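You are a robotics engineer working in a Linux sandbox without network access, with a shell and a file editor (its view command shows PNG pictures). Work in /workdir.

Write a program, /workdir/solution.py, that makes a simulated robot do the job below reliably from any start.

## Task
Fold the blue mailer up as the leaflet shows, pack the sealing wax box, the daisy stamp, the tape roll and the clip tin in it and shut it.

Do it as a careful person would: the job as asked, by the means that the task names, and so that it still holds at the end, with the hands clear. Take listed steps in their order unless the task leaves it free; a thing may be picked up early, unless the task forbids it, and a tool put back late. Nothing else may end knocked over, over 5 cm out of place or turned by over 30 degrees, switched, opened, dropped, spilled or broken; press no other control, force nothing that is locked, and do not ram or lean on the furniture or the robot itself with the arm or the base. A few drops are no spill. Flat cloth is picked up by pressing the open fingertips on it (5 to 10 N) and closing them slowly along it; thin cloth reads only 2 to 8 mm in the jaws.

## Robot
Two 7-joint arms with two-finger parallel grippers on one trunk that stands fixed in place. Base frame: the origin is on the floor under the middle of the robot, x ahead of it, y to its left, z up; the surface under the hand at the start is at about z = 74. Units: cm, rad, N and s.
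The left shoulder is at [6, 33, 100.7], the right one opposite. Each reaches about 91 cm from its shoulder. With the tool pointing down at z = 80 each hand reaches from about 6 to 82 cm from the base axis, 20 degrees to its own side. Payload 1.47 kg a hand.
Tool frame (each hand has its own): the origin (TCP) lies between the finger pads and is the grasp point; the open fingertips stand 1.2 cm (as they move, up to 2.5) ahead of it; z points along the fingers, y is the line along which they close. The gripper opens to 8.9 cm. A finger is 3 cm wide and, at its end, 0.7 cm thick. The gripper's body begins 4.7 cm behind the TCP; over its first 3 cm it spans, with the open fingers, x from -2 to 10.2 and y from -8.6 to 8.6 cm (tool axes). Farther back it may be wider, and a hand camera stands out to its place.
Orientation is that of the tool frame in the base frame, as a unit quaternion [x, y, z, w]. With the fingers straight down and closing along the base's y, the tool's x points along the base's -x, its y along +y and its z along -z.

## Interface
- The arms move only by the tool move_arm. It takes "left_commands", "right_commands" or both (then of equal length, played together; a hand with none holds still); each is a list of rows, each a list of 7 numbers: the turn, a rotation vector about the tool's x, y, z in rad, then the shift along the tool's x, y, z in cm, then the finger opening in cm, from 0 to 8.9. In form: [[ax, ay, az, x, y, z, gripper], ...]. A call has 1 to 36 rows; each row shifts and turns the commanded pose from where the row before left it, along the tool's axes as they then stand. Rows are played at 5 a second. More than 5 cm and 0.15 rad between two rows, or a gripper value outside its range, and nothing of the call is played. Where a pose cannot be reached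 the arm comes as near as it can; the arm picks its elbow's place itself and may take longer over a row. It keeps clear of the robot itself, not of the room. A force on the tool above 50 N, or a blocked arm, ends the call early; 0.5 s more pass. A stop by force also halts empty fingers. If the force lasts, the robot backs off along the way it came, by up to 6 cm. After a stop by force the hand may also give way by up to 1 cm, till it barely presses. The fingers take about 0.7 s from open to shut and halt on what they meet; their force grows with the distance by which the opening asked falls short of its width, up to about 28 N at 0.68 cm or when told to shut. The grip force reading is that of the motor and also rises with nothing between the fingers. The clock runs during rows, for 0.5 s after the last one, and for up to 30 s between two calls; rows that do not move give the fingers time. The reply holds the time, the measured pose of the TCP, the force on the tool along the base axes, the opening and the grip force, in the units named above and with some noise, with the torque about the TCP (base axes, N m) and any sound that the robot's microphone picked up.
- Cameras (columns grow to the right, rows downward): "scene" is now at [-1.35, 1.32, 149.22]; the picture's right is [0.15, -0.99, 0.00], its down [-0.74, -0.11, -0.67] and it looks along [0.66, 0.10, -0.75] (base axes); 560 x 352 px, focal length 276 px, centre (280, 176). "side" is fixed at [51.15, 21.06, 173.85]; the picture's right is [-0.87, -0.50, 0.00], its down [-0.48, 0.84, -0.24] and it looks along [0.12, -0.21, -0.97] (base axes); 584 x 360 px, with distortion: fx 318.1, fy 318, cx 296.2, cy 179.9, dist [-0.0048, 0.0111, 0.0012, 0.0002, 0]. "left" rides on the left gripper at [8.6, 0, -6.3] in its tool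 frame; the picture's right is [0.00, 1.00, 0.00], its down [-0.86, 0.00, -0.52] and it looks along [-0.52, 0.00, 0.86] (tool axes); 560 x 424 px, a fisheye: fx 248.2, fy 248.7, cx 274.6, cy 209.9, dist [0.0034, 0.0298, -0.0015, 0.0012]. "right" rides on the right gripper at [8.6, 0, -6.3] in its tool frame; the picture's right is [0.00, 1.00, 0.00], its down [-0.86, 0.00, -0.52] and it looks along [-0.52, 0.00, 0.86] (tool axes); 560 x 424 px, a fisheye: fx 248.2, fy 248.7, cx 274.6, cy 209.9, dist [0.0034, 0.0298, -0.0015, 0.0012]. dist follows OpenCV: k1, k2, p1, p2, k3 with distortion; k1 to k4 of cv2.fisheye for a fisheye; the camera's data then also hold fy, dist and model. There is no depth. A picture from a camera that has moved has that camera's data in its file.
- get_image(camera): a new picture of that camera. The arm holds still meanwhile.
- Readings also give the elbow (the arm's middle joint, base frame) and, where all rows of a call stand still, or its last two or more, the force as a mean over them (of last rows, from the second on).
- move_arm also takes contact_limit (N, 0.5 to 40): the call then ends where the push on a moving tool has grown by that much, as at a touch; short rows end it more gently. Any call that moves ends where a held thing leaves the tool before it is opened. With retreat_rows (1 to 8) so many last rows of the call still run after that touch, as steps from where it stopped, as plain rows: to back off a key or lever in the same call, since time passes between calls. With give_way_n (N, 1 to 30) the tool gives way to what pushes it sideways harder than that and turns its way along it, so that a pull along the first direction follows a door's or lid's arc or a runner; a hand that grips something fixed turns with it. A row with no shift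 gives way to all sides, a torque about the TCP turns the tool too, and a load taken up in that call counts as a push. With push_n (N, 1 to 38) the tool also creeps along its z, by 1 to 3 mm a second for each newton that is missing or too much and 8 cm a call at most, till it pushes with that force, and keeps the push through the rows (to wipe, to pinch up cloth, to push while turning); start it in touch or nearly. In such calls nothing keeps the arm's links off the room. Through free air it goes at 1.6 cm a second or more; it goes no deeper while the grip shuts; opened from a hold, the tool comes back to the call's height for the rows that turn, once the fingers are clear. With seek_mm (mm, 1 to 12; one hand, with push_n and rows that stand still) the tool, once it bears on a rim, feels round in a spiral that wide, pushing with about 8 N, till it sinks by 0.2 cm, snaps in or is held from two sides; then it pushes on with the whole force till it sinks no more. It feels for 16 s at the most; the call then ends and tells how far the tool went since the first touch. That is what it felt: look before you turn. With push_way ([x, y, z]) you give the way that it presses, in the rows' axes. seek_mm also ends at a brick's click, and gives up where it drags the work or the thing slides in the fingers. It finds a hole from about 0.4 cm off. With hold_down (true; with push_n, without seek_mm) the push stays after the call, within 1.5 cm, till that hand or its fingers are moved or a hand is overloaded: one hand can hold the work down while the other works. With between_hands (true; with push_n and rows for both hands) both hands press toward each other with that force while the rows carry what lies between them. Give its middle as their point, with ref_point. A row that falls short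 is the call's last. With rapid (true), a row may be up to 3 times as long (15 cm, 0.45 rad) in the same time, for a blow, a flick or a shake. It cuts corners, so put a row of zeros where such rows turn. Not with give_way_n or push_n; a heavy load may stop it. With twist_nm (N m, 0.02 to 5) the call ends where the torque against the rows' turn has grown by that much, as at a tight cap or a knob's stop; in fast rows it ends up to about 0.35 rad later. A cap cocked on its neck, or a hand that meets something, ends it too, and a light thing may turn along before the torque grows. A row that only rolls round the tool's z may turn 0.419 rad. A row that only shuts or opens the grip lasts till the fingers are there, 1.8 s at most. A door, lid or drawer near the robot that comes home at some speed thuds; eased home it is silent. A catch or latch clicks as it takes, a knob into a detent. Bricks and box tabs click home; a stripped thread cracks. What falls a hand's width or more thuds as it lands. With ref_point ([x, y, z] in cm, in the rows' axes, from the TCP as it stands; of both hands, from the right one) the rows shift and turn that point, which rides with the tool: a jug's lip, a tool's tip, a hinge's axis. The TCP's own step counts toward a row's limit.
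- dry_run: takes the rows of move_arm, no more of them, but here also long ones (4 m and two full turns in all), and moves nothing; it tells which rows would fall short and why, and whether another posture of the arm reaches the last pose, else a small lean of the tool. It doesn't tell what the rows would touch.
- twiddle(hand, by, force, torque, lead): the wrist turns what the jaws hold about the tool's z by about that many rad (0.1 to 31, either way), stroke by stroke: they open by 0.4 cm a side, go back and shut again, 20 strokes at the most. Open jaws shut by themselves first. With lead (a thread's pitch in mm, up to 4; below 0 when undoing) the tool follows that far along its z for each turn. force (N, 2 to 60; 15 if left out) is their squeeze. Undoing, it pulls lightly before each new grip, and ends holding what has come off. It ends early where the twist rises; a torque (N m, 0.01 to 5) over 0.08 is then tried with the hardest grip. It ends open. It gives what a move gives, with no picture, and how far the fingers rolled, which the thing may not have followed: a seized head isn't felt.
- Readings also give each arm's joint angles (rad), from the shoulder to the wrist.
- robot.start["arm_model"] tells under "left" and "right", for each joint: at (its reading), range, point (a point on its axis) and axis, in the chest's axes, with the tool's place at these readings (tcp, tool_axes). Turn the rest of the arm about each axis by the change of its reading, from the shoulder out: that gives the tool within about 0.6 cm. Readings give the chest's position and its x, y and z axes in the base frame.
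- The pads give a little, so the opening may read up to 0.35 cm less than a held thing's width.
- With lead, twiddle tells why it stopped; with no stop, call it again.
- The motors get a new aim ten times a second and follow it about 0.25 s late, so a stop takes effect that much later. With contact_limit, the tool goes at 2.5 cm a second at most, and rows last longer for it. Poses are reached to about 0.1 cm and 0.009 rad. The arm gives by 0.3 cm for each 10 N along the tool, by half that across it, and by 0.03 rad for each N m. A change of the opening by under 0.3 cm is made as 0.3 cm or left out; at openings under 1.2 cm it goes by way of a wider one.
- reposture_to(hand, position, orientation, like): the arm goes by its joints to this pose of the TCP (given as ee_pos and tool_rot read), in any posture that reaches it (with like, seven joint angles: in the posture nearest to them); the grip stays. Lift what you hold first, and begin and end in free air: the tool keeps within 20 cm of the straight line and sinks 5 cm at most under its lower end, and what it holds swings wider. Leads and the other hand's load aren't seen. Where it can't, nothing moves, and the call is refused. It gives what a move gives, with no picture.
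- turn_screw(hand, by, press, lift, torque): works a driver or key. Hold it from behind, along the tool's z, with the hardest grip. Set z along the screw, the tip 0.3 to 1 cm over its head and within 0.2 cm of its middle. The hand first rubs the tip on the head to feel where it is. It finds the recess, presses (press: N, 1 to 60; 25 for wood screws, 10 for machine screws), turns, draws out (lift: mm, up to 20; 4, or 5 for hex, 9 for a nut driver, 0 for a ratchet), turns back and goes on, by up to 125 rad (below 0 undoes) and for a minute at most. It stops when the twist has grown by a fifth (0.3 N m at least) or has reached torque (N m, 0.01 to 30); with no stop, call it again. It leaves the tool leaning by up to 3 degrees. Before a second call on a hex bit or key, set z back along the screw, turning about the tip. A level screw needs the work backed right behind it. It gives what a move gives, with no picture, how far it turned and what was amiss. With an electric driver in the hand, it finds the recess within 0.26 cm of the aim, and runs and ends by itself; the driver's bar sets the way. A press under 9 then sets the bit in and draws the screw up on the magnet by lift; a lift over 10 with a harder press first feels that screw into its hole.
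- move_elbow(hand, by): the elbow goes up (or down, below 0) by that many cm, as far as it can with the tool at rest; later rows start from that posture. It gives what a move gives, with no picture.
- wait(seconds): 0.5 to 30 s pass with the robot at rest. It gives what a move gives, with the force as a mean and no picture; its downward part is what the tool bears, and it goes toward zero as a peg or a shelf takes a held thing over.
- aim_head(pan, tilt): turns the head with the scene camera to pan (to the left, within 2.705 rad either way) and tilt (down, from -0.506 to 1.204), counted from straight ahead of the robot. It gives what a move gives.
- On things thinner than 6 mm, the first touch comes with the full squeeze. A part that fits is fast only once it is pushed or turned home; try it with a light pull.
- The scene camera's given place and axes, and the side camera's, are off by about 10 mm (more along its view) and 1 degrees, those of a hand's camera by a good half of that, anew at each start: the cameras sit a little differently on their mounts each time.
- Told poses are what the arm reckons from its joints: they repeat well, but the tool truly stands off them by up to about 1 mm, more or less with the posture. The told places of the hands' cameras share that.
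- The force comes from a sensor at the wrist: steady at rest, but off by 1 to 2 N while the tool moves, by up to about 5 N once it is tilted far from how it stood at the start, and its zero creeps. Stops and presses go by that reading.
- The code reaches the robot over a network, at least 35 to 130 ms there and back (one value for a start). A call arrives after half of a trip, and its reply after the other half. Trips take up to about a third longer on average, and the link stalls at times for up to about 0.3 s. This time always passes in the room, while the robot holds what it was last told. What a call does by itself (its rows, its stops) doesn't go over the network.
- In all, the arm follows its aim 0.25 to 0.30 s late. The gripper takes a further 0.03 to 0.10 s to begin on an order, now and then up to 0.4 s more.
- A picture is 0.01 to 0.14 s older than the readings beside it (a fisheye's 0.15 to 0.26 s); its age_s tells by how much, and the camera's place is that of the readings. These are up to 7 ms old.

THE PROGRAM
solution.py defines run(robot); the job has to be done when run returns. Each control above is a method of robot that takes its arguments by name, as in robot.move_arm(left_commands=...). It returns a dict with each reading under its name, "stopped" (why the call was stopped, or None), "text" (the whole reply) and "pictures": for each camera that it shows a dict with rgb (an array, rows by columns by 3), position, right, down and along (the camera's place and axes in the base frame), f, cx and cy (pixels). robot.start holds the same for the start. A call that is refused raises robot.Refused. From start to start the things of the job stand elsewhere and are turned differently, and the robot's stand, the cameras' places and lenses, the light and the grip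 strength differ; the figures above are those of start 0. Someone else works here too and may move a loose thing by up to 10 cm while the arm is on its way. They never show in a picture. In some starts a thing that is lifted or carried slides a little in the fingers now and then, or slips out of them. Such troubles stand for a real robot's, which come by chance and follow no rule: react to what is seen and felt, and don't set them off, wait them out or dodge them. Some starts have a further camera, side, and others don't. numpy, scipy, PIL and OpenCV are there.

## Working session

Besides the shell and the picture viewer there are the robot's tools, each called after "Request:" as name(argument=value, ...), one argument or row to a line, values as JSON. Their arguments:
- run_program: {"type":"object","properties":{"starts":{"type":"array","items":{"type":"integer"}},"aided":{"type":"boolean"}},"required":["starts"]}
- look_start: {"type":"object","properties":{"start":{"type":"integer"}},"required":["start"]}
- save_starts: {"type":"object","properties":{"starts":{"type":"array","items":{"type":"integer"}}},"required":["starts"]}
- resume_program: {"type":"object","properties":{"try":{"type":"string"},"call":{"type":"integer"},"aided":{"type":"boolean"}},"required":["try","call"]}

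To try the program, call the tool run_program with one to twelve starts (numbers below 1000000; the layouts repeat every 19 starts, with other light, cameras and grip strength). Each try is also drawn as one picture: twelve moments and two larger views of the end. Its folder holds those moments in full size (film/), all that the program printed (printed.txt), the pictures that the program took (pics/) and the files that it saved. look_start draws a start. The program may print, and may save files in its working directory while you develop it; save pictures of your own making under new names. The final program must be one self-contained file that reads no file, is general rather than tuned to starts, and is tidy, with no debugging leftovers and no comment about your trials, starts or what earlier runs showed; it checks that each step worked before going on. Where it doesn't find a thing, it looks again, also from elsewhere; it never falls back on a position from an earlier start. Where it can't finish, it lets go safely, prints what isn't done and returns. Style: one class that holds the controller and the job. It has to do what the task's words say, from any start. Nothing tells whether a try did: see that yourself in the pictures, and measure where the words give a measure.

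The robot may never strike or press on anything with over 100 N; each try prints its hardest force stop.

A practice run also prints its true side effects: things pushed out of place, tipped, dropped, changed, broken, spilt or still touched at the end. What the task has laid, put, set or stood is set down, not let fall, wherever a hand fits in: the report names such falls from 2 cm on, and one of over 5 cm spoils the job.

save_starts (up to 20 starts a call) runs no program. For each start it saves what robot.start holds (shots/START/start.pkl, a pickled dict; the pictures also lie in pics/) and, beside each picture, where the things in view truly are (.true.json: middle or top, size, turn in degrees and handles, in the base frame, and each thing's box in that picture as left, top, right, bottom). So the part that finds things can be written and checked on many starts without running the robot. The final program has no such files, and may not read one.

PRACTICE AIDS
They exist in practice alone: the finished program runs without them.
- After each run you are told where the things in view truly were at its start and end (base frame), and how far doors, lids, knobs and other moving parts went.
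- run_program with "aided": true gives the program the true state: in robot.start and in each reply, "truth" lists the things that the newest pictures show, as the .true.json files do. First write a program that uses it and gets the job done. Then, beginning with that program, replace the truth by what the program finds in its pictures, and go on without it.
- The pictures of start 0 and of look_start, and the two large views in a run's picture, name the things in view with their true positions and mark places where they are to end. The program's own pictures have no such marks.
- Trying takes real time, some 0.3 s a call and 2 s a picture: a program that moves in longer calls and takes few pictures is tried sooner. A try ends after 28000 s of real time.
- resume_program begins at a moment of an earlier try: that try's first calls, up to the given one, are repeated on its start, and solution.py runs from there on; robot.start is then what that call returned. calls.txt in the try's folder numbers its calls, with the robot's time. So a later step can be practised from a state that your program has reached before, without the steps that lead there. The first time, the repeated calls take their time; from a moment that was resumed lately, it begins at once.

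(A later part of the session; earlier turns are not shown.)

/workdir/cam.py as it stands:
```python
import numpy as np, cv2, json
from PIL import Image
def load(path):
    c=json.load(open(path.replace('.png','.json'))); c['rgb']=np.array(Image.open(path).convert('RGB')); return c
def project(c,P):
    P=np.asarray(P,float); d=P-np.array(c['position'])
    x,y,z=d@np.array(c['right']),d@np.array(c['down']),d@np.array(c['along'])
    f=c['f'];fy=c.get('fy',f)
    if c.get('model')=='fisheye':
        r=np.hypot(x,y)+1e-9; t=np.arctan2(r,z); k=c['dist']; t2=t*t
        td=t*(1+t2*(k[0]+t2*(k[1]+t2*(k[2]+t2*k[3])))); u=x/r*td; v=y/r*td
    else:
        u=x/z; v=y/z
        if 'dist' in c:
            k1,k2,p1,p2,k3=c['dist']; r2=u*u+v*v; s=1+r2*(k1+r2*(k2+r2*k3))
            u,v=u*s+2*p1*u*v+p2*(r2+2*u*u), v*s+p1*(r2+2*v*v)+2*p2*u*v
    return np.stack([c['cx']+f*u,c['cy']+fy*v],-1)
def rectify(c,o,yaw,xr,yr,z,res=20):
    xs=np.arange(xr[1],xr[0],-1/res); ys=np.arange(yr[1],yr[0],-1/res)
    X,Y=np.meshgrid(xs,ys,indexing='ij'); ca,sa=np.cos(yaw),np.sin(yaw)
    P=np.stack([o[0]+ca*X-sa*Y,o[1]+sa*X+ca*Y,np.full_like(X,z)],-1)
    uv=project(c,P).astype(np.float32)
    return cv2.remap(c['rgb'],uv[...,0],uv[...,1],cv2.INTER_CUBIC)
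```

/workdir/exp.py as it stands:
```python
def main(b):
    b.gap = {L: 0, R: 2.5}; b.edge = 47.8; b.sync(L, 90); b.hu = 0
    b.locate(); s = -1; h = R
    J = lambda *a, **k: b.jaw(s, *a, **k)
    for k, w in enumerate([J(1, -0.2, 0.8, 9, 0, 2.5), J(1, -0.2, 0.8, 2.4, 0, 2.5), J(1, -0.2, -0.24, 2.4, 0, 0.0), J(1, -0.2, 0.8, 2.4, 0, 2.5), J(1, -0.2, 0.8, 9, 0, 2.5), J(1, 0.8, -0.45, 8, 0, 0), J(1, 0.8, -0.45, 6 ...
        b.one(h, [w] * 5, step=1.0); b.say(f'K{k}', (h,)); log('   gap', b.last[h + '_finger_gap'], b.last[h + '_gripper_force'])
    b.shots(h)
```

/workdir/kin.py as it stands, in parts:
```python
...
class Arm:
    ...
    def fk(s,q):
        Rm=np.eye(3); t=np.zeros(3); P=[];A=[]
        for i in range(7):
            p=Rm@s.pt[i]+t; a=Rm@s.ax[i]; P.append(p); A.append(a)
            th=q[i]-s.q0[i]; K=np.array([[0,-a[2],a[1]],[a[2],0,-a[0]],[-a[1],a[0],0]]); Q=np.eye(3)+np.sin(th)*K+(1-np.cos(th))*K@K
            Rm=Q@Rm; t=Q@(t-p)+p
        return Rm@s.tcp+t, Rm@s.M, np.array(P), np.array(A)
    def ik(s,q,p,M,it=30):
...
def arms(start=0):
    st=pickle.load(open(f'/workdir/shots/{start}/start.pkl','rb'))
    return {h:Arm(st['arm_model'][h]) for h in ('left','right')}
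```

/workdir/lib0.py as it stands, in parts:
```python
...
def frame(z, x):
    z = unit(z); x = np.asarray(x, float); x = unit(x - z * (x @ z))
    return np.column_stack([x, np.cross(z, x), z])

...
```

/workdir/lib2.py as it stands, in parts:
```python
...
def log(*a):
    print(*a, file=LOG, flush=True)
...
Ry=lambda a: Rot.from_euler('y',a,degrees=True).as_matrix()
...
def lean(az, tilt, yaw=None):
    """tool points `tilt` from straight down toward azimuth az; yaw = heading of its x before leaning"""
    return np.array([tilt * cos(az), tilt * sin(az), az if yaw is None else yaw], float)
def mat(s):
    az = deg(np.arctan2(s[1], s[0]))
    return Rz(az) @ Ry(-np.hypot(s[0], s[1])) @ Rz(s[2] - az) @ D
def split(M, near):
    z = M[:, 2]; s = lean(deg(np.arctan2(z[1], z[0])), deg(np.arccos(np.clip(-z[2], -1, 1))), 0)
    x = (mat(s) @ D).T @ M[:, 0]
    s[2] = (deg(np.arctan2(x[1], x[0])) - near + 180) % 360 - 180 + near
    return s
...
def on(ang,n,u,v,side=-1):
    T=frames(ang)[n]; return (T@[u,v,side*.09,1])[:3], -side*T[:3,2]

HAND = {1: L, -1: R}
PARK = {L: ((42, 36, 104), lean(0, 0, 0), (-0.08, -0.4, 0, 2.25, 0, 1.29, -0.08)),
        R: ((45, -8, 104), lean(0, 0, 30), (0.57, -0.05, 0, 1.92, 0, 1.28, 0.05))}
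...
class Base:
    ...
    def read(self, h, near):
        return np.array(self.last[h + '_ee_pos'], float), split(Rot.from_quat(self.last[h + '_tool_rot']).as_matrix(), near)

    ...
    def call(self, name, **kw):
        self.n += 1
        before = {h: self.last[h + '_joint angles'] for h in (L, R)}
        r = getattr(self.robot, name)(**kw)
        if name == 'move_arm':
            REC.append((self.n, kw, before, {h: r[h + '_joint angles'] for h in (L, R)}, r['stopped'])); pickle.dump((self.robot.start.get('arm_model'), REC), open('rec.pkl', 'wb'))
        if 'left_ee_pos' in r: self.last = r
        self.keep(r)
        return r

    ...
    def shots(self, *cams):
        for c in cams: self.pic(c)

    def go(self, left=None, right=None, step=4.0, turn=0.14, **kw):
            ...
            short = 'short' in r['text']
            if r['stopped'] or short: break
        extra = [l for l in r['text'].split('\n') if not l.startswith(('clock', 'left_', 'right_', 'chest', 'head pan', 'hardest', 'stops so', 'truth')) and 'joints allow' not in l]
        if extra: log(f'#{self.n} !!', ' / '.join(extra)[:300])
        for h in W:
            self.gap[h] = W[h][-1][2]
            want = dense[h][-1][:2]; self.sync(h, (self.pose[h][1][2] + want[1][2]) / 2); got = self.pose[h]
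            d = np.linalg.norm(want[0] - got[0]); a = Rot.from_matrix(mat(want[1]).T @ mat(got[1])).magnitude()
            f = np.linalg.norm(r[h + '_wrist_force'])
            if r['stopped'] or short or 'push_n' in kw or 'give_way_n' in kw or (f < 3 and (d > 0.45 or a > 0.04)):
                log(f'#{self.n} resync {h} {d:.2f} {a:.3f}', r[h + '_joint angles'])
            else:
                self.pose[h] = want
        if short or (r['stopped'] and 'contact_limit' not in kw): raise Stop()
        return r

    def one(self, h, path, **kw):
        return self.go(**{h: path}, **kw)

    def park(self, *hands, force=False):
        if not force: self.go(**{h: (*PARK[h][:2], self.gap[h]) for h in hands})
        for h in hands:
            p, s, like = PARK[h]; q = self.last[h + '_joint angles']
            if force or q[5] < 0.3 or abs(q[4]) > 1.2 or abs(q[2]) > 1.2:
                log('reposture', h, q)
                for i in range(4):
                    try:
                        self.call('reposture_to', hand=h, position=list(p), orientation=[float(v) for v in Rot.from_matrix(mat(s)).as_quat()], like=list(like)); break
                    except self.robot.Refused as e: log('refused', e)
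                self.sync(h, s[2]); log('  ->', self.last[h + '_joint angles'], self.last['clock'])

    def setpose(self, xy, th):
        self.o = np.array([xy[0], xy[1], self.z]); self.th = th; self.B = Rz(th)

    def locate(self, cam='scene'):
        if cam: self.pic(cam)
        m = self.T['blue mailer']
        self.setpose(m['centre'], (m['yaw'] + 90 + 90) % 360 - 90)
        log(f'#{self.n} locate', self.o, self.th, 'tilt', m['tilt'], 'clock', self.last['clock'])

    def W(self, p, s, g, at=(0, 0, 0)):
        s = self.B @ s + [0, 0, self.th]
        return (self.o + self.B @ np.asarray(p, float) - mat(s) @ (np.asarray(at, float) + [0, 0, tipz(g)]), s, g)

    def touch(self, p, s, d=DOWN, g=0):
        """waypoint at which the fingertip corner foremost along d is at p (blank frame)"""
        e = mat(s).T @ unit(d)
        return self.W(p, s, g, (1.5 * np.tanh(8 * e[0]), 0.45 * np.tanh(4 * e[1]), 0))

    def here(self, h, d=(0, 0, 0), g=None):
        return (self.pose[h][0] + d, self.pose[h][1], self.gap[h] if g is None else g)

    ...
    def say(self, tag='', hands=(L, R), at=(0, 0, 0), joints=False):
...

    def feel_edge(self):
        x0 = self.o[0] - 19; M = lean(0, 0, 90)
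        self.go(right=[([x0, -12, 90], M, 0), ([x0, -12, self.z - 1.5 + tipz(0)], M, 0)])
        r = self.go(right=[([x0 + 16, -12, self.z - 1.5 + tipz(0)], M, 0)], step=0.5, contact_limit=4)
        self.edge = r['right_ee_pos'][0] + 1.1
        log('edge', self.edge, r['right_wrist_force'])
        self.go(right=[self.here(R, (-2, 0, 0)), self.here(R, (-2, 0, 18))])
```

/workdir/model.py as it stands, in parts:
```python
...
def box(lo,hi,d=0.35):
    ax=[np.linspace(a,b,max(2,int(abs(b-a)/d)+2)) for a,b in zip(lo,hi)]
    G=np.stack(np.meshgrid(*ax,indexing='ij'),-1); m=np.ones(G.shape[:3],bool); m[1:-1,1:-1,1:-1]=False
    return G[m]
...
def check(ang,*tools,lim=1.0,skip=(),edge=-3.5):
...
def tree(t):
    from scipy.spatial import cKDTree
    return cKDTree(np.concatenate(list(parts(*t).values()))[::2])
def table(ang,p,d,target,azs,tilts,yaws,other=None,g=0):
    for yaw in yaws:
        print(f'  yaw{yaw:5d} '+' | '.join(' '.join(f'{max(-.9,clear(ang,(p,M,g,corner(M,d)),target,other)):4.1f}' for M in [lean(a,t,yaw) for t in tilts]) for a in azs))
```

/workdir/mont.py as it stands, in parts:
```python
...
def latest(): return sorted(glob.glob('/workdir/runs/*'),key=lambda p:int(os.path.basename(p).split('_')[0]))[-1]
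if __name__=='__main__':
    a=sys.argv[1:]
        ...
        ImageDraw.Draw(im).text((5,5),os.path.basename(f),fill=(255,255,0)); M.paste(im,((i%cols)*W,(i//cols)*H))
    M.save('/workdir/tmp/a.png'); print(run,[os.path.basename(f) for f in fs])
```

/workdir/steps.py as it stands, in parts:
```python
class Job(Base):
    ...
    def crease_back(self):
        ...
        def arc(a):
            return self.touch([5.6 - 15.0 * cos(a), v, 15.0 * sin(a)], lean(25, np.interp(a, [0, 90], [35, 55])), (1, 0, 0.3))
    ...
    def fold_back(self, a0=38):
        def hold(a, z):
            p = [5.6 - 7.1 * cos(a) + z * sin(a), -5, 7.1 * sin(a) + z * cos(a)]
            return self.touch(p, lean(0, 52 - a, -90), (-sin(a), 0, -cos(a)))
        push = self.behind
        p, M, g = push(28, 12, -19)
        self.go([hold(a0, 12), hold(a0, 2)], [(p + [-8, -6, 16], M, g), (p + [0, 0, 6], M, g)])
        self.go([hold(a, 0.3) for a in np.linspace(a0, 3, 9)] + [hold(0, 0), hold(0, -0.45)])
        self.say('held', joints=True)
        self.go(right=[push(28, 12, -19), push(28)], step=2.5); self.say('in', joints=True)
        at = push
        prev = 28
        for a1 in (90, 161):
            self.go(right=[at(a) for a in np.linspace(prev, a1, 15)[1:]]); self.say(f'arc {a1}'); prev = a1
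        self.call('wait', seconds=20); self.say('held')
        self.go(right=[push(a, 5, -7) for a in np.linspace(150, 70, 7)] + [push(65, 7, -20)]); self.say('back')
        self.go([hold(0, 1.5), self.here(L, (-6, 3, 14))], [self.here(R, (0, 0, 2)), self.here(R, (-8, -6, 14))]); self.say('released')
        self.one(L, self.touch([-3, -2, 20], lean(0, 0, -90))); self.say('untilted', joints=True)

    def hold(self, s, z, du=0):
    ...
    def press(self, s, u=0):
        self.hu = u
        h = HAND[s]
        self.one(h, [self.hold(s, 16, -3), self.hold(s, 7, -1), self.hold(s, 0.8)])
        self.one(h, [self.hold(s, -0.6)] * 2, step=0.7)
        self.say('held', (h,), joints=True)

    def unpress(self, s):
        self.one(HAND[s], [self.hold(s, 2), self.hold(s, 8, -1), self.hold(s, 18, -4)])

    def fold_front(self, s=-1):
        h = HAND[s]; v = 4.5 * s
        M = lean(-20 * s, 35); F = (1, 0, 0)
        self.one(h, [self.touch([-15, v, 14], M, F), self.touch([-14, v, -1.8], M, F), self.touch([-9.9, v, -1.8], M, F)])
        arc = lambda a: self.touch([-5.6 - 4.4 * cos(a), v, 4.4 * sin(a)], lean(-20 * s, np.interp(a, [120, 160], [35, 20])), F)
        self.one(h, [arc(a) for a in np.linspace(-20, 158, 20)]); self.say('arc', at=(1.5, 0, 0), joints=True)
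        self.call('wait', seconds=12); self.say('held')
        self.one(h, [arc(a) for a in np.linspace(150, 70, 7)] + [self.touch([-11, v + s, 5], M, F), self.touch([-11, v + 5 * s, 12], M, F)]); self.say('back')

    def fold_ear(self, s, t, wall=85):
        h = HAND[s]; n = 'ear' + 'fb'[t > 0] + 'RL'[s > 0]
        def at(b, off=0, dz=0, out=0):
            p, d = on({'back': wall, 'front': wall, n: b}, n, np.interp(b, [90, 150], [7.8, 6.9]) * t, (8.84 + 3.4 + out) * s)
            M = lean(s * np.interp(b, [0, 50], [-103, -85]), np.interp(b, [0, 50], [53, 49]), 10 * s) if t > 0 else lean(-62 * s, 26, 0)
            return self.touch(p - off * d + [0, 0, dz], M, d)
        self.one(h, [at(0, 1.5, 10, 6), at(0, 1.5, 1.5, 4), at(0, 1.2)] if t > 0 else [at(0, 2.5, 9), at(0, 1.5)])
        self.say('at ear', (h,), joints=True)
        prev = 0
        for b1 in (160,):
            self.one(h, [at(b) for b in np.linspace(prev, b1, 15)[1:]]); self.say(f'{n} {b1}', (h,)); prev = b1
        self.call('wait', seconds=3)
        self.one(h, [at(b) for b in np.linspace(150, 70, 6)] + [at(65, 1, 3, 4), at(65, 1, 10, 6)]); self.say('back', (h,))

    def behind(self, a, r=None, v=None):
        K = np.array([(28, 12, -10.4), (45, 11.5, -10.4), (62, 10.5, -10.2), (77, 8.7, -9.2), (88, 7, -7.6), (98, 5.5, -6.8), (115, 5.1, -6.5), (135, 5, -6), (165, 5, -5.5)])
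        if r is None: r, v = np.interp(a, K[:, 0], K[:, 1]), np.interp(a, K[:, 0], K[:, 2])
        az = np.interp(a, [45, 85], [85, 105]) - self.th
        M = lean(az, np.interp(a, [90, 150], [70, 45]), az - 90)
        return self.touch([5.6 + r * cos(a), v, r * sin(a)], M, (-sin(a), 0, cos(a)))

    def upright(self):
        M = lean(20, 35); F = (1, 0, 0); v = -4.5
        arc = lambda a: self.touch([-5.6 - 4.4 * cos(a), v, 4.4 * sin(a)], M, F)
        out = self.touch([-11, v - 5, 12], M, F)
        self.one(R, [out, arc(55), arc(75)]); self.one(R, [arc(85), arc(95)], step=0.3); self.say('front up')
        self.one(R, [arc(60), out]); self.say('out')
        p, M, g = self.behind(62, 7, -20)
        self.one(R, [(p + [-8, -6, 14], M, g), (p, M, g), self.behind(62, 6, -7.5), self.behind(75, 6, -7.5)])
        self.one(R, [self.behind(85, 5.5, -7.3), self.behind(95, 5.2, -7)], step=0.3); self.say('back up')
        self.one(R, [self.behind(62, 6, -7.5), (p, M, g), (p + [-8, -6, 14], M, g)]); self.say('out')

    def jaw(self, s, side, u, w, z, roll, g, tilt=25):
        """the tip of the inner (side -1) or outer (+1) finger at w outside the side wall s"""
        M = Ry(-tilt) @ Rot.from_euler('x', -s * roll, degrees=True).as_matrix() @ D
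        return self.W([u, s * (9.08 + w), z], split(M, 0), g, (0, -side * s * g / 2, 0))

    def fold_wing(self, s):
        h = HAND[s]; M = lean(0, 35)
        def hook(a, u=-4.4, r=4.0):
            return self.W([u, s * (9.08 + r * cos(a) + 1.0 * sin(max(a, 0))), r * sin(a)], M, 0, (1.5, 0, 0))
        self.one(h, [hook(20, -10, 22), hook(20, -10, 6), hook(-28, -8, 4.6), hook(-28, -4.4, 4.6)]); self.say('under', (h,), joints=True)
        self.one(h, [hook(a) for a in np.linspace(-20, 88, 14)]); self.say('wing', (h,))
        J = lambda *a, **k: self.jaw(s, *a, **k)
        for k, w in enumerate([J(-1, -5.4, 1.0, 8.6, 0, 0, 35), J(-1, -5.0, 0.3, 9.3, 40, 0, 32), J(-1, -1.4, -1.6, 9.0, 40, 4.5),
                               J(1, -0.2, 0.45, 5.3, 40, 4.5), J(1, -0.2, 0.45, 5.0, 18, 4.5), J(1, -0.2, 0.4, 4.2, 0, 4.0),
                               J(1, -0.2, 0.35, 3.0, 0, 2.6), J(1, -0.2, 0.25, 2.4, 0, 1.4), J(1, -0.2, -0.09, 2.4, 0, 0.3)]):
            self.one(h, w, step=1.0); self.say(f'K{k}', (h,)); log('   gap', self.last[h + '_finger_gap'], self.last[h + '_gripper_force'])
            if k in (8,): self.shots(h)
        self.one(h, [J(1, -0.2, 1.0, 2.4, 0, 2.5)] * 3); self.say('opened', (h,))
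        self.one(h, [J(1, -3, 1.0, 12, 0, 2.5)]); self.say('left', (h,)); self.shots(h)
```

```bash
cd /workdir && ls shots/0 shots/0/pics; python3 - <<'E'
from cam import *
import glob
ims=[]
for s in range(19):
    f=glob.glob(f'shots/{s}/**/*scene.png',recursive=True)[0]
    c=load(f); im=rectify(c,(0,0),0,(40,90),(30,80),74,res=4).copy()
    for y in (50,60,70): cv2.line(im,(int((80-y)*4),0),(int((80-y)*4),200),(255,255,0) if y==60 else (0,255,255),1)
    cv2.putText(im,str(s),(170,20),0,0.6,(255,0,0),2); ims.append(im)
ims.append(ims[0]*0)
Image.fromarray(np.vstack([np.hstack(ims[i:i+5]) for i in range(0,20,5)])).save('tmp/a.png')
E
```

```text
shots/0:
pics
start.pkl

shots/0/pics:
000_left.json
000_left.png
000_left.true.json
000_right.json
000_right.png
000_right.true.json
000_scene.json
000_scene.png
000_scene.true.json
000_side.json
000_side.png
000_side.true.json
```

View /workdir/tmp/a.png

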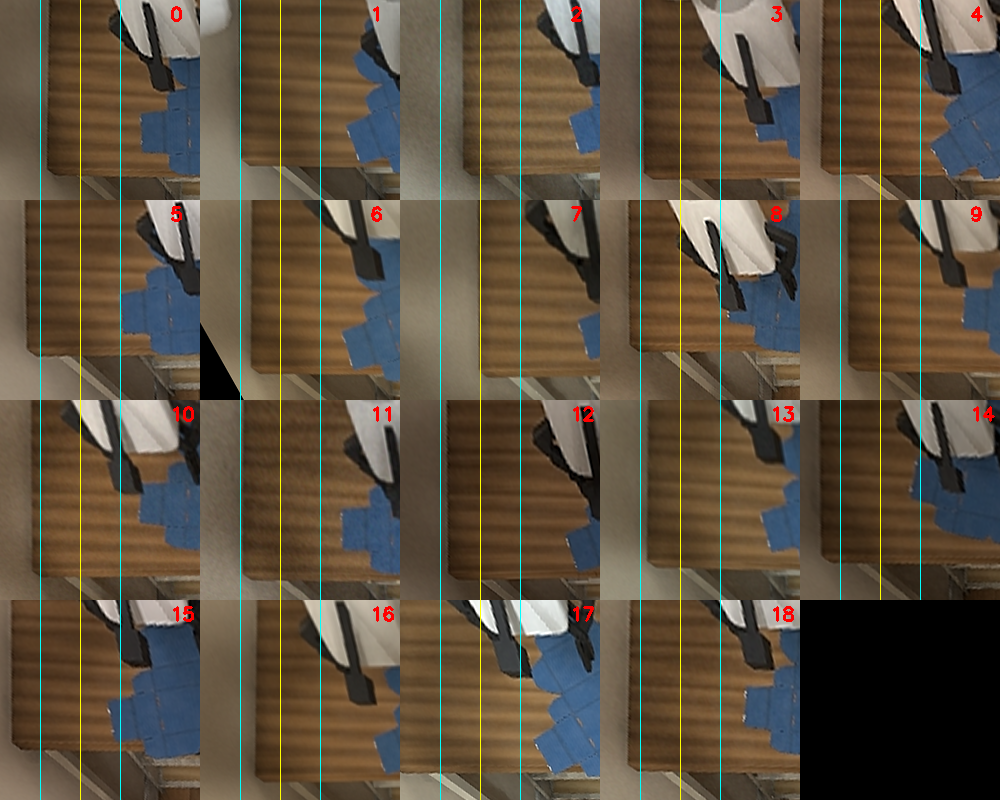

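```bash
cd /workdir
python3 - <<'E'
s=open('steps.py').read()
s=s.replace("seconds=20","seconds=5").replace("seconds=12","seconds=5")
s=s.replace("""        self.one(L, self.touch([-3, -2, 20], lean(0, 0, -90))); self.say('untilted', joints=True)
""","")
i=s.index('    def fold_ear('); j=s.index('    def behind(')
s=s[:i]+'''    def fold_ear(self, s, t, wall=84):
        h = HAND[s]; n = 'ear' + 'fb'[t > 0] + 'RL'[s > 0]
        def at(b, off=0, dz=0, out=0):
            p, d = on({'back': wall, 'front': wall, n: b}, n, np.interp(b, [90, 150], [7.8, 6.9]) * t, (8.84 + 3.4 + out) * s)
            M = lean(s * np.interp(b, [0, 50], [-110, -85]), 49, 10 * s) if t > 0 else lean(-62 * s, 26, 0)
            return self.touch(p - off * d + [0, 0, dz], M, d)
        self.one(h, [at(-15, 2.5, 20, 2), at(-15, 2.0, 4, 2), at(-15, 1.5)] if t > 0 else [at(0, 2.5, 12), at(-8, 1.5)])
        self.say('at ear', (h,), joints=True)
        self.one(h, [at(b) for b in np.linspace(-8, 158, 15)]); self.say(f'{n}', (h,))
        self.call('wait', seconds=3)
        self.one(h, [at(b) for b in np.linspace(150, 70, 6)] + [at(65, 1, 3, 3), at(65, 1, 16, 3)]); self.say('back', (h,), joints=True)

'''+s[j:]
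s=s.replace("arc(85), arc(95)]","arc(85), arc(94)]").replace("self.behind(95, 5.2, -7)]","self.behind(92, 5.2, -7)]")
i=s.index("        for k, w in enumerate([J(-1, -5.4")
s=s[:i]+'''        self.one(h, [J(-1, -5.4, 1.0, 8.6, 0, 0, 35), J(-1, -5.0, 0.3, 9.3, 40, 0, 32), J(-1, -1.4, -1.6, 9.0, 40, 4.5), J(1, -0.2, 0.45, 5.3, 40, 4.5)], step=1.0); self.say('straddled', (h,), joints=True)
        self.one(h, [J(1, -0.2, 0.45, 5.0, 18, 4.5), J(1, -0.2, 0.4, 4.2, 0, 4.0), J(1, -0.2, 0.35, 3.0, 0, 2.9), J(1, -0.2, 0.35, 2.2, 0, 2.7)], step=0.7); self.say('rolled', (h,), joints=True)
        self.one(h, [J(1, -0.2, 0.3 - 0.54 * k / 5, 2.2 + 0.16 * k, 0, 2.7 - 0.54 * k) for k in range(1, 6)]); self.say('squeezed', (h,)); log('   gap', self.last[h + '_finger_gap'])
        for i in range(3):
            self.one(h, [J(1, -0.2, 0.5, 3.0, 0, 2.0)] * 2 + [J(1, -0.2, 0.5, 2.4, 0, 2.0)] + [J(1, -0.2, -0.24, 2.4, 0, 0)] * 4); self.say('pinched', (h,)); log('   gap', self.last[h + '_finger_gap'])
            if self.last[h + '_finger_gap'] < 0.8: break
        self.one(h, [J(1, -0.2, 0.8, 2.4, 0, 2.2)] * 2 + [J(1, -0.2, 0.8, 8, 0, 2.2), J(1, 0.8, -0.3, 8, 0, 0), J(1, 0.8, -0.3, 7.2, 0, 0)])
        self.one(h, [J(1, 0.8, -0.3, 5.9, 0, 0)], step=0.3); self.say('pressed', (h,))
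        self.one(h, [J(1, 0.8, -0.3, 9, 0, 0), J(1, -4, 2, 20, 0, 0)]); self.say('left', (h,))

    def carry(self, s, x, y, th):
        h = HAND[s]; J = lambda *a, **k: self.jaw(s, *a, **k)
        self.one(h, [J(1, -4, 1.3, 20, 0, 3), J(1, -0.2, 1.3, 9, 0, 3), J(1, -0.2, 1.3, 2.6, 0, 3)] + [J(1, -0.2, -0.24, 2.6, 0, 0)] * 4)
        self.say('gripped', (h,)); log('   gap', self.last[h + '_finger_gap'])
        self.setpose((x, y), th)
        self.one(h, J(1, -0.2, -0.24, 2.65, 0, 0), step=1.0, turn=0.05); self.say('carried', (h,))
        self.one(h, [J(1, -0.2, 1.0, 2.65, 0, 2.5)] * 3 + [J(1, -0.2, 1.0, 9, 0, 2.5), J(1, -4, 2, 20, 0, 2.5)])

    def lid_grip(self, s, up, g, lid=-8):
        p, d = on({'back': 88, 'lid': lid}, 'lid', 20.8, 2 * s, 0)
        M = Ry(2 - lid) @ mat(lean(-90 * s, 15, 90 * s))
        return self.W(p - up * M[:, 2], split(M, 90 * s), g)

    def fold_lid_wing(self, s):
        h, o = HAND[s], HAND[-s]; n = 'wing' + 'RL'[s > 0]
        self.one(o, [self.lid_grip(-s, 10, 5.5), self.lid_grip(-s, 0, 5.5)] + [self.lid_grip(-s, 0, 0)] * 5); self.say('lid held', (o,), joints=True)
        def at(b, off=0, dz=0, out=0):
            p, d = on({'back': 88, 'lid': -8, n: b}, n, 17.3, (7.9 + 3.5 + out) * s)
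            M = lean(s * np.interp(b, [0, 50, 150], [-105, -85, -72]), 50, 10 * s)
            return self.touch(p - off * d + [0, 0, dz], M, d)
        self.one(h, [at(0, 2.5, 10, 3), at(0, 1.5)]); self.say('at wing', (h,), joints=True)
        self.one(h, [at(b) for b in np.linspace(0, 162, 15)]); self.say(n, joints=True)
        self.call('wait', seconds=5)
        self.one(h, [at(b) for b in np.linspace(150, 70, 6)] + [at(65, 2, 3, 3), at(65, 2, 12, 3)]); self.say('back', (h,))
        self.one(o, [self.lid_grip(-s, 0, 4)] * 3 + [self.lid_grip(-s, 10, 4)]); self.say('lid free', (o,))

'''
open('steps.py','w').write(s)
s=open('lib2.py').read()
s=s.replace("""        if not force: self.go(**{h: (*PARK[h][:2], self.gap[h]) for h in hands})
""","""        low = {h: self.here(h, (0, 0, 101 - self.pose[h][0][2])) for h in hands if self.pose[h][0][2] < 98}
        if low: self.go(**low)
""").replace("if force or q[5] < 0.3 or abs(q[4]) > 1.2 or abs(q[2]) > 1.2:","if True:").replace("""; log('  ->', self.last[h + '_joint angles'], self.last['clock'])""","")
open('lib2.py','w').write(s)
open('exp.py','w').write('''def main(b):
    b.locate(None); b.park(L, R); b.feel_edge(); Y = b.Y = getattr(b.robot, 'Y', 20)
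    def place(dx, th):
        for i in range(3):
            if abs(b.o[0] - b.edge - dx) < 0.5 and abs(b.th - th) < 2.5 and abs(b.o[1] - Y) < 1: break
            b.place(b.edge + dx, Y, th); b.locate(); b.park(L, R)
    place(3.3, -2)
    b.crease_back(); b.park(L, R); b.fold_back(); b.park(L, R); b.locate()
    b.press(-1, 0.5); b.fold_front(1); b.unpress(-1); b.park(L, R); b.locate()
    place(2.7, 0)
    b.press(-1); b.locate(); b.fold_ear(1, 1); b.locate(); b.fold_ear(1, -1); b.unpress(-1); b.park(L, R); b.locate()
    b.press(1); b.locate(); b.fold_ear(-1, 1); b.locate(); b.fold_ear(-1, -1); b.park(R); b.locate()
    b.upright(); b.park(R); b.locate()
    b.fold_wing(-1); b.unpress(1); b.park(L, R); b.locate()
    b.carry(-1, b.edge + 2.9, Y, 0); b.park(R); b.locate()
    b.press(-1); b.locate(); b.fold_wing(1); b.unpress(-1); b.park(L, R); b.locate()
    b.carry(1, b.edge + 10, Y - 7, 0); b.park(L); b.locate()
    b.fold_lid_wing(-1); b.park(L, R); b.locate()
    b.fold_lid_wing(1); b.park(L, R); b.locate()
    b.shots('side'); b.say()

''')
E
cat > fake.py <<'E'
"""kinematics-only robot: python3 fake.py edge Y"""
import sys,os,pickle,numpy as np,runpy,inspect
from scipy.spatial.transform import Rotation as Rot
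from kin import *
np.set_printoptions(precision=1,suppress=True,linewidth=200)
class Fake:
    class Refused(Exception): pass
    def __init__(s,edge,Y,noise=0,seed=0):
        s.A=arms(0); st=pickle.load(open('/workdir/shots/0/start.pkl','rb')); s.edge=edge; s.Y=Y
        s.q={h:np.array(st[h+'_joint angles']) for h in s.A}; s.g={h:8.9 for h in s.A}; s.box=[60,Y,10]; s.t=0; s.stat={}
        s.cmd={h:s.A[h].fk(s.q[h])[:2] for h in s.A}; s.start=s.reply(); s.rng=np.random.default_rng(seed); s.noise=noise
    def reply(s):
        r={'stopped':None,'text':'','clock':s.t,'pictures':{},'truth':[{'name':'blue mailer','centre':[s.box[0],s.box[1],74.1],'yaw':s.box[2]-90,'tilt':0}]}
        for h in s.A:
            p,M=s.cmd[h]; r.update({h+'_ee_pos':list(p),h+'_tool_rot':list(Rot.from_matrix(M).as_quat()),h+'_wrist_force':[0,0,0],h+'_finger_gap':s.g[h],h+'_gripper_force':0,h+'_joint angles':list(np.round(s.q[h],2))})
        return r
    def who(s):
        fr=[f for f in inspect.stack(0) if f.filename.endswith('solution.py')]; i=[f.function for f in fr].index('main')
        return fr[i-1].function if fr[i-1].function!='place' else 'place', fr[i].lineno, fr[i].frame.f_lasti, fr[i-1].frame.f_locals
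    def move_arm(s,left_commands=None,right_commands=None,**kw):
        name,line,li,loc=s.who()
        for h,rows in (('left',left_commands),('right',right_commands)):
            if not rows: continue
            p,M=s.cmd[h]; q=s.q[h]; A=s.A[h]; d=s.stat.setdefault((line,li,name,h),dict(q0=q.copy(),j6=[9,-9],lim=9,err=0,speed=0,ymax=-99))
            for r in rows:
                q0=q
                for j in range(2):
                    p=p+M@np.array(r[3:6])/2; M=M@Rot.from_rotvec(np.array(r[:3])/2).as_matrix(); q,e,a=A.ik(q,p,M)
                P=A.fk(q)[2]; d['ymax']=max(d['ymax'],P[4:,1].max())
                d['j6']=[min(d['j6'][0],q[5]),max(d['j6'][1],q[5])]; d['lim']=min(d['lim'],np.minimum(q-A.rng[:,0],A.rng[:,1]-q).min()); d['err']=max(d['err'],e,a*20); d['speed']=max(d['speed'],np.abs(q-q0).max()); s.g[h]=r[6]
                if name=='feel_edge' and 'contact_limit' in kw and p[0]>s.edge-1.1: break
            s.cmd[h]=(p,M); s.q[h]=q; d['q1']=q
        s.t+=0.5+0.2*len(left_commands or right_commands)
        if name in('place','carry') and 'x' in loc or name=='place':
            fr=[f.frame.f_locals for f in inspect.stack(0) if f.function in('place','carry') and 'x' in f.frame.f_locals]
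            if fr: s.box=[fr[0]['x'],fr[0]['y'],fr[0]['th']]
        return s.reply()
    def reposture_to(s,hand,position,orientation,like):
        M=Rot.from_quat(orientation).as_matrix(); s.q[hand]=s.A[hand].ik(np.array(like)+s.rng.normal(size=7)*s.noise,np.array(position),M,100)[0]; s.cmd[hand]=(np.array(position,float),M); s.t+=3
        return s.reply()
    def get_image(s,camera): return {'truth':s.reply()['truth']}
    def wait(s,seconds): s.t+=seconds; return s.reply()
if __name__=='__main__':
    os.chdir('/workdir/tmp'); f=Fake(float(sys.argv[1]),float(sys.argv[2]))
    runpy.run_path('/workdir/solution.py')['run'](f)
    for (line,li,name,h),d in f.stat.items():
        if name=='park': continue
        bad=d['lim']<0.25 or d['err']>0.2 or d['speed']>0.6 or d['j6'][0]<0.15
        if bad or len(sys.argv)>3: print(f"{name:14s}{h[0]} J6 {np.array(d['j6'])} lim {d['lim']:.2f} err {d['err']:.1f} speed {d['speed']:.2f} ymax {d['ymax']-f.Y:.0f} {d['q1']}")
    print('time',f.t)
E
./mk; python3 fake.py 47.8 20 all
```

```text
feel_edge     r J6 [0.42 1.25] lim 0.68 err 0.0 speed 0.13 ymax -29 [ 0.57 -0.04 -0.08  2.2  -0.    0.98 -1.08]
place         l J6 [0.41 1.26] lim 0.76 err 0.0 speed 0.16 ymax 16 [-0.02 -0.17 -0.07  2.13  0.2   1.1  -1.74]
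place         r J6 [-0.05  0.93] lim 0.96 err 0.0 speed 0.14 ymax -22 [ 0.38  0.01  0.3   2.1   0.57  0.57 -1.31]
crease_back   l J6 [1.24 1.91] lim 0.82 err 0.0 speed 0.21 ymax 15 [ 0.11  0.82  0.12  0.77 -0.03  1.91  0.17]
crease_back   r J6 [0.27 1.15] lim 0.67 err 0.0 speed 0.29 ymax -7 [ 0.95 -0.07  0.07  2.49 -1.05  0.39  1.55]
fold_back     l J6 [0.04 1.26] lim 0.33 err 0.0 speed 0.59 ymax 14 [ 0.62 -0.39 -0.21  2.83 -2.05  0.41  0.71]
fold_back     r J6 [0.93 1.39] lim 1.02 err 0.0 speed 0.15 ymax -17 [ 0.23  0.32 -0.19  2.05  1.34  1.39 -0.78]
press         r J6 [0.55 1.27] lim 0.86 err 0.0 speed 0.14 ymax -9 [0.74 0.8  0.04 1.58 0.42 0.55 2.04]
fold_front    l J6 [0.52 1.77] lim 0.00 err 0.1 speed 1.25 ymax 15 [-1.17 -1.86  1.3   3.06  1.94  1.77 -1.31]
unpress       r J6 [0.6  0.86] lim 0.83 err 0.0 speed 0.07 ymax -9 [ 0.82  0.43 -0.02  1.62  0.32  0.86  2.22]
place         l J6 [0.42 1.26] lim 0.76 err 0.0 speed 0.17 ymax 16 [ 0.11 -0.18 -0.18  2.14  0.18  1.09 -1.71]
place         r J6 [0.06 1.21] lim 0.95 err 0.0 speed 0.23 ymax -22 [ 0.52  0.08  0.14  2.02  0.57  0.59 -1.33]
press         r J6 [0.55 1.27] lim 0.89 err 0.0 speed 0.14 ymax -9 [0.74 0.78 0.05 1.6  0.42 0.55 2.01]
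fold_ear      l J6 [1.01 1.87] lim 1.01 err 0.0 speed 0.26 ymax 31 [-0.3   0.2  -0.1   2.03  0.84  1.36 -0.61]
fold_ear      l J6 [0.42 1.21] lim 0.42 err 0.0 speed 0.20 ymax 27 [-0.15 -0.21 -0.05  2.4   0.55  0.9  -0.54]
unpress       r J6 [0.59 0.86] lim 0.86 err 0.0 speed 0.07 ymax -9 [ 0.82  0.41 -0.01  1.65  0.32  0.86  2.19]
press         l J6 [0.55 1.29] lim 0.85 err 0.0 speed 0.13 ymax 15 [-0.12  0.35  0.22  2.29  0.54  0.55  1.18]
fold_ear      r J6 [0.46 1.37] lim 1.05 err 0.0 speed 0.16 ymax -19 [ 0.34  0.26  0.19  2.01  1.17  0.69 -0.2 ]
fold_ear      r J6 [-0.04  0.55] lim 0.79 err 0.0 speed 0.36 ymax -13 [0.58 0.14 0.14 2.1  0.3  0.5  0.48]
upright       r J6 [-0.07  1.13] lim 0.40 err 0.0 speed 1.04 ymax -8 [-1.14  1.39  1.51  2.16 -0.26  0.64  0.22]
fold_wing     r J6 [-1.66  1.09] lim 0.00 err 7.2 speed 0.70 ymax -7 [ 1.54  1.49 -2.03  1.46 -1.57 -1.58  3.05]
unpress       l J6 [0.61 1.03] lim 0.85 err 0.0 speed 0.10 ymax 11 [-0.14 -0.15  0.18  2.29  0.44  1.03  1.38]
carry         r J6 [0.51 1.2 ] lim 1.23 err 0.0 speed 0.21 ymax -9 [ 0.81  0.23  0.12  1.87 -0.51  0.84  1.23]
press         r J6 [0.55 1.27] lim 0.90 err 0.0 speed 0.14 ymax -9 [0.74 0.78 0.04 1.6  0.42 0.55 2.01]
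fold_wing     l J6 [-1.08  1.14] lim 0.00 err 0.0 speed 1.76 ymax 30 [ 3.05  0.51 -2.99  2.69  0.1   0.52 -0.02]
unpress       r J6 [0.6  0.86] lim 0.86 err 0.0 speed 0.07 ymax -9 [ 0.82  0.41 -0.01  1.64  0.33  0.86  2.19]
carry         l J6 [-0.06  1.14] lim 0.46 err 0.0 speed 0.67 ymax 16 [-0.23 -0.22  0.46  2.42 -0.02  0.49  0.25]
fold_lid_wing l J6 [1.32 1.72] lim 0.77 err 0.0 speed 0.30 ymax 15 [0.09 0.8  0.09 0.76 0.22 1.71 1.76]
fold_lid_wing r J6 [0.48 1.49] lim 0.91 err 0.0 speed 0.26 ymax -24 [ 0.27  0.32  0.03  1.77  1.04  0.93 -0.14]
fold_lid_wing r J6 [1.31 1.7 ] lim 0.55 err 4.7 speed 0.35 ymax -15 [ 0.39  1.02  0.37  0.5  -0.02  1.61  2.19]
fold_lid_wing l J6 [0.85 1.85] lim 0.71 err 0.0 speed 0.42 ymax 27 [-0.23  0.3   0.    1.75  0.9   1.34 -0.39]
time 360.99999999999994
```

```bash
cd /workdir && cat > tmp/e.py <<'E'
import sys; sys.path.insert(0,'/workdir')
from model import *
base={'back':88,'front':88,'lid':-8,'outerR':90,'topR':90,'innerR':90,'earbR':90,'earfR':90,'outerL':90,'topL':90,'innerL':90,'earbL':90,'earfL':90}
s=-1
for v,ln,ub in ((3.5,35,20.8),(3,25,20.8),(4.5,35,20.6)):
  for g in (5.5,0):
    ang={**base,'wingL':87}
    p,d=on(ang,'lid',ub,v,0); M=Ry(4)@lean(-90,ln,90)
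    print(v,ln,g,check(ang,(p,M,g,(0,0,0)),edge=-9))
p,d=on(ang,'lid',20.8,3.5,0); H=(p,Ry(4)@lean(-90,35,90),0,(0,0,0)); hold=tree(H)
for b in (-8,20,50,80,110,135,160):
    ang={**base,'wingL':87,'wingR':b}
    p,d=on(ang,'wingR',17.3,-(7.9+3.6))
    print('b',b,p.round(1),' az 110 | 95 | 80 | 65 | 50 ; tilts 30 40 50 60')
    table(ang,p,d,('wingR',),(110,95,80,65,50),(30,40,50,60),(-10,-35),other=hold)
E
python3 tmp/e.py
```

```text
3.5 35 5.5 0body/tuck 0.5
3.5 35 0 0pad+/lid X0.1, 0pad+/tuck X0.4, 0link+/tuck X0.3, 0pad-/lid X0.1, 0pad-/tuck 0.1, 0link-/tuck 0.5, 0body/tuck 0.7
3 25 5.5 0body/tuck 0.3
3 25 0 0pad+/lid X0.1, 0pad+/tuck X0.4, 0link+/tuck X0.3, 0pad-/lid X0.1, 0pad-/tuck 0.1, 0link-/tuck 0.5, 0body/tuck 0.6
4.5 35 5.5 0body/tuck 0.9
4.5 35 0 0pad+/lid X0.1, 0pad+/tuck X0.4, 0pad+/wingL 0.8, 0link+/tuck X0.3, 0pad-/lid X0.1, 0pad-/tuck 0.1, 0pad-/wingL 0.8, 0link-/tuck 0.5
b -8 [  7.4 -11.5  11.6]  az 110 | 95 | 80 | 65 | 50 ; tilts 30 40 50 60
  yaw  -10  1.5  1.6  1.8  2.2 |  0.6  1.1  1.5  2.0 | -0.6 -0.9 -0.2  0.0 | -0.9 -0.9 -0.9 -0.9 | -0.9 -0.9 -0.9 -0.9
  yaw  -35  0.5  1.0  1.5  2.0 | -0.4  0.3  0.7  1.2 | -0.9 -0.6 -0.0  0.6 | -0.9 -0.9 -0.9 -0.7 | -0.9 -0.9 -0.9 -0.9
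b 20 [  5.7 -11.3  11.9]  az 110 | 95 | 80 | 65 | 50 ; tilts 30 40 50 60
  yaw  -10  1.8  2.1  2.5  2.5 |  1.6  1.8  2.2  2.5 |  1.2  1.7  2.0  2.4 | -0.3  0.1  0.9  1.2 | -0.9 -0.9 -0.9 -0.6
  yaw  -35  1.9  2.2  2.5  2.5 |  1.7  1.9  2.2  2.5 |  1.4  1.6  1.9  2.3 |  0.5  1.0  1.7  2.3 | -0.8 -0.9 -0.3  0.6
b 50 [  4.2 -10.3  12.2]  az 110 | 95 | 80 | 65 | 50 ; tilts 30 40 50 60
  yaw  -10  2.0  2.4  2.2  2.0 |  2.2  2.5  2.4  2.3 |  1.9  2.2  2.5  2.5 |  1.4  2.0  2.4  2.5 |  0.6  1.1  1.5  1.9
  yaw  -35  2.3  2.5  2.5  2.5 |  2.2  2.5  2.5  2.5 |  1.9  2.3  2.5  2.5 |  1.7  2.0  2.4  2.5 |  1.5  1.9  2.2  2.5
b 80 [ 3.4 -8.6 12.3]  az 110 | 95 | 80 | 65 | 50 ; tilts 30 40 50 60
  yaw  -10  1.0  1.0  0.9  1.1 |  1.1  1.0  1.0  0.9 |  1.2  1.2  1.2  1.3 |  1.4  1.5  1.6  1.7 |  1.3  1.7  1.9  2.1
  yaw  -35  1.4  2.0  1.8  1.6 |  1.9  2.0  1.8  1.5 |  2.3  2.2  2.0  1.8 |  2.4  2.3  2.3  2.2 |  2.1  2.4  2.5  2.5
b 110 [ 3.5 -6.8 12.3]  az 110 | 95 | 80 | 65 | 50 ; tilts 30 40 50 60
  yaw  -10  1.4  1.3  1.8  2.5 |  2.0  2.4  2.5  2.5 |  2.1  2.5  2.5  2.5 |  2.0  2.4  2.5  2.2 |  1.9  2.2  1.9  1.4
  yaw  -35  0.0  0.3  1.0  1.6 |  0.4  1.0  1.6  2.4 |  0.9  1.0  1.2  1.7 |  1.0  1.0  0.9  1.0 |  1.1  1.1  1.2  1.2
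b 135 [ 4.3 -5.4 12.1]  az 110 | 95 | 80 | 65 | 50 ; tilts 30 40 50 60
  yaw  -10  0.7  0.1  0.4  1.1 |  1.8  1.7  1.8  2.5 |  2.4  2.5  2.5  2.5 |  2.5  2.5  2.5  2.4 |  2.5  2.5  2.5  2.4
  yaw  -35 -0.2  0.1  0.0  0.3 |  0.3  0.6  1.1  1.8 |  1.5  1.9  2.5  2.5 |  2.2  2.5  2.5  2.5 |  2.2  2.3  2.3  2.3
b 160 [ 5.6 -4.5 11.9]  az 110 | 95 | 80 | 65 | 50 ; tilts 30 40 50 60
  yaw  -10  0.1  0.0  0.0  0.1 |  0.5  0.4  0.2  1.0 |  1.3  1.3  1.3  1.3 |  1.3  1.3  1.2  1.2 |  1.3  1.3  1.2  1.2
  yaw  -35 -0.5 -0.5 -0.5 -0.6 |  0.1  0.1  0.2  0.2 |  0.2  0.5  1.0  1.3 |  1.3  1.3  1.3  1.3 |  1.3  1.3  1.3  1.3
```

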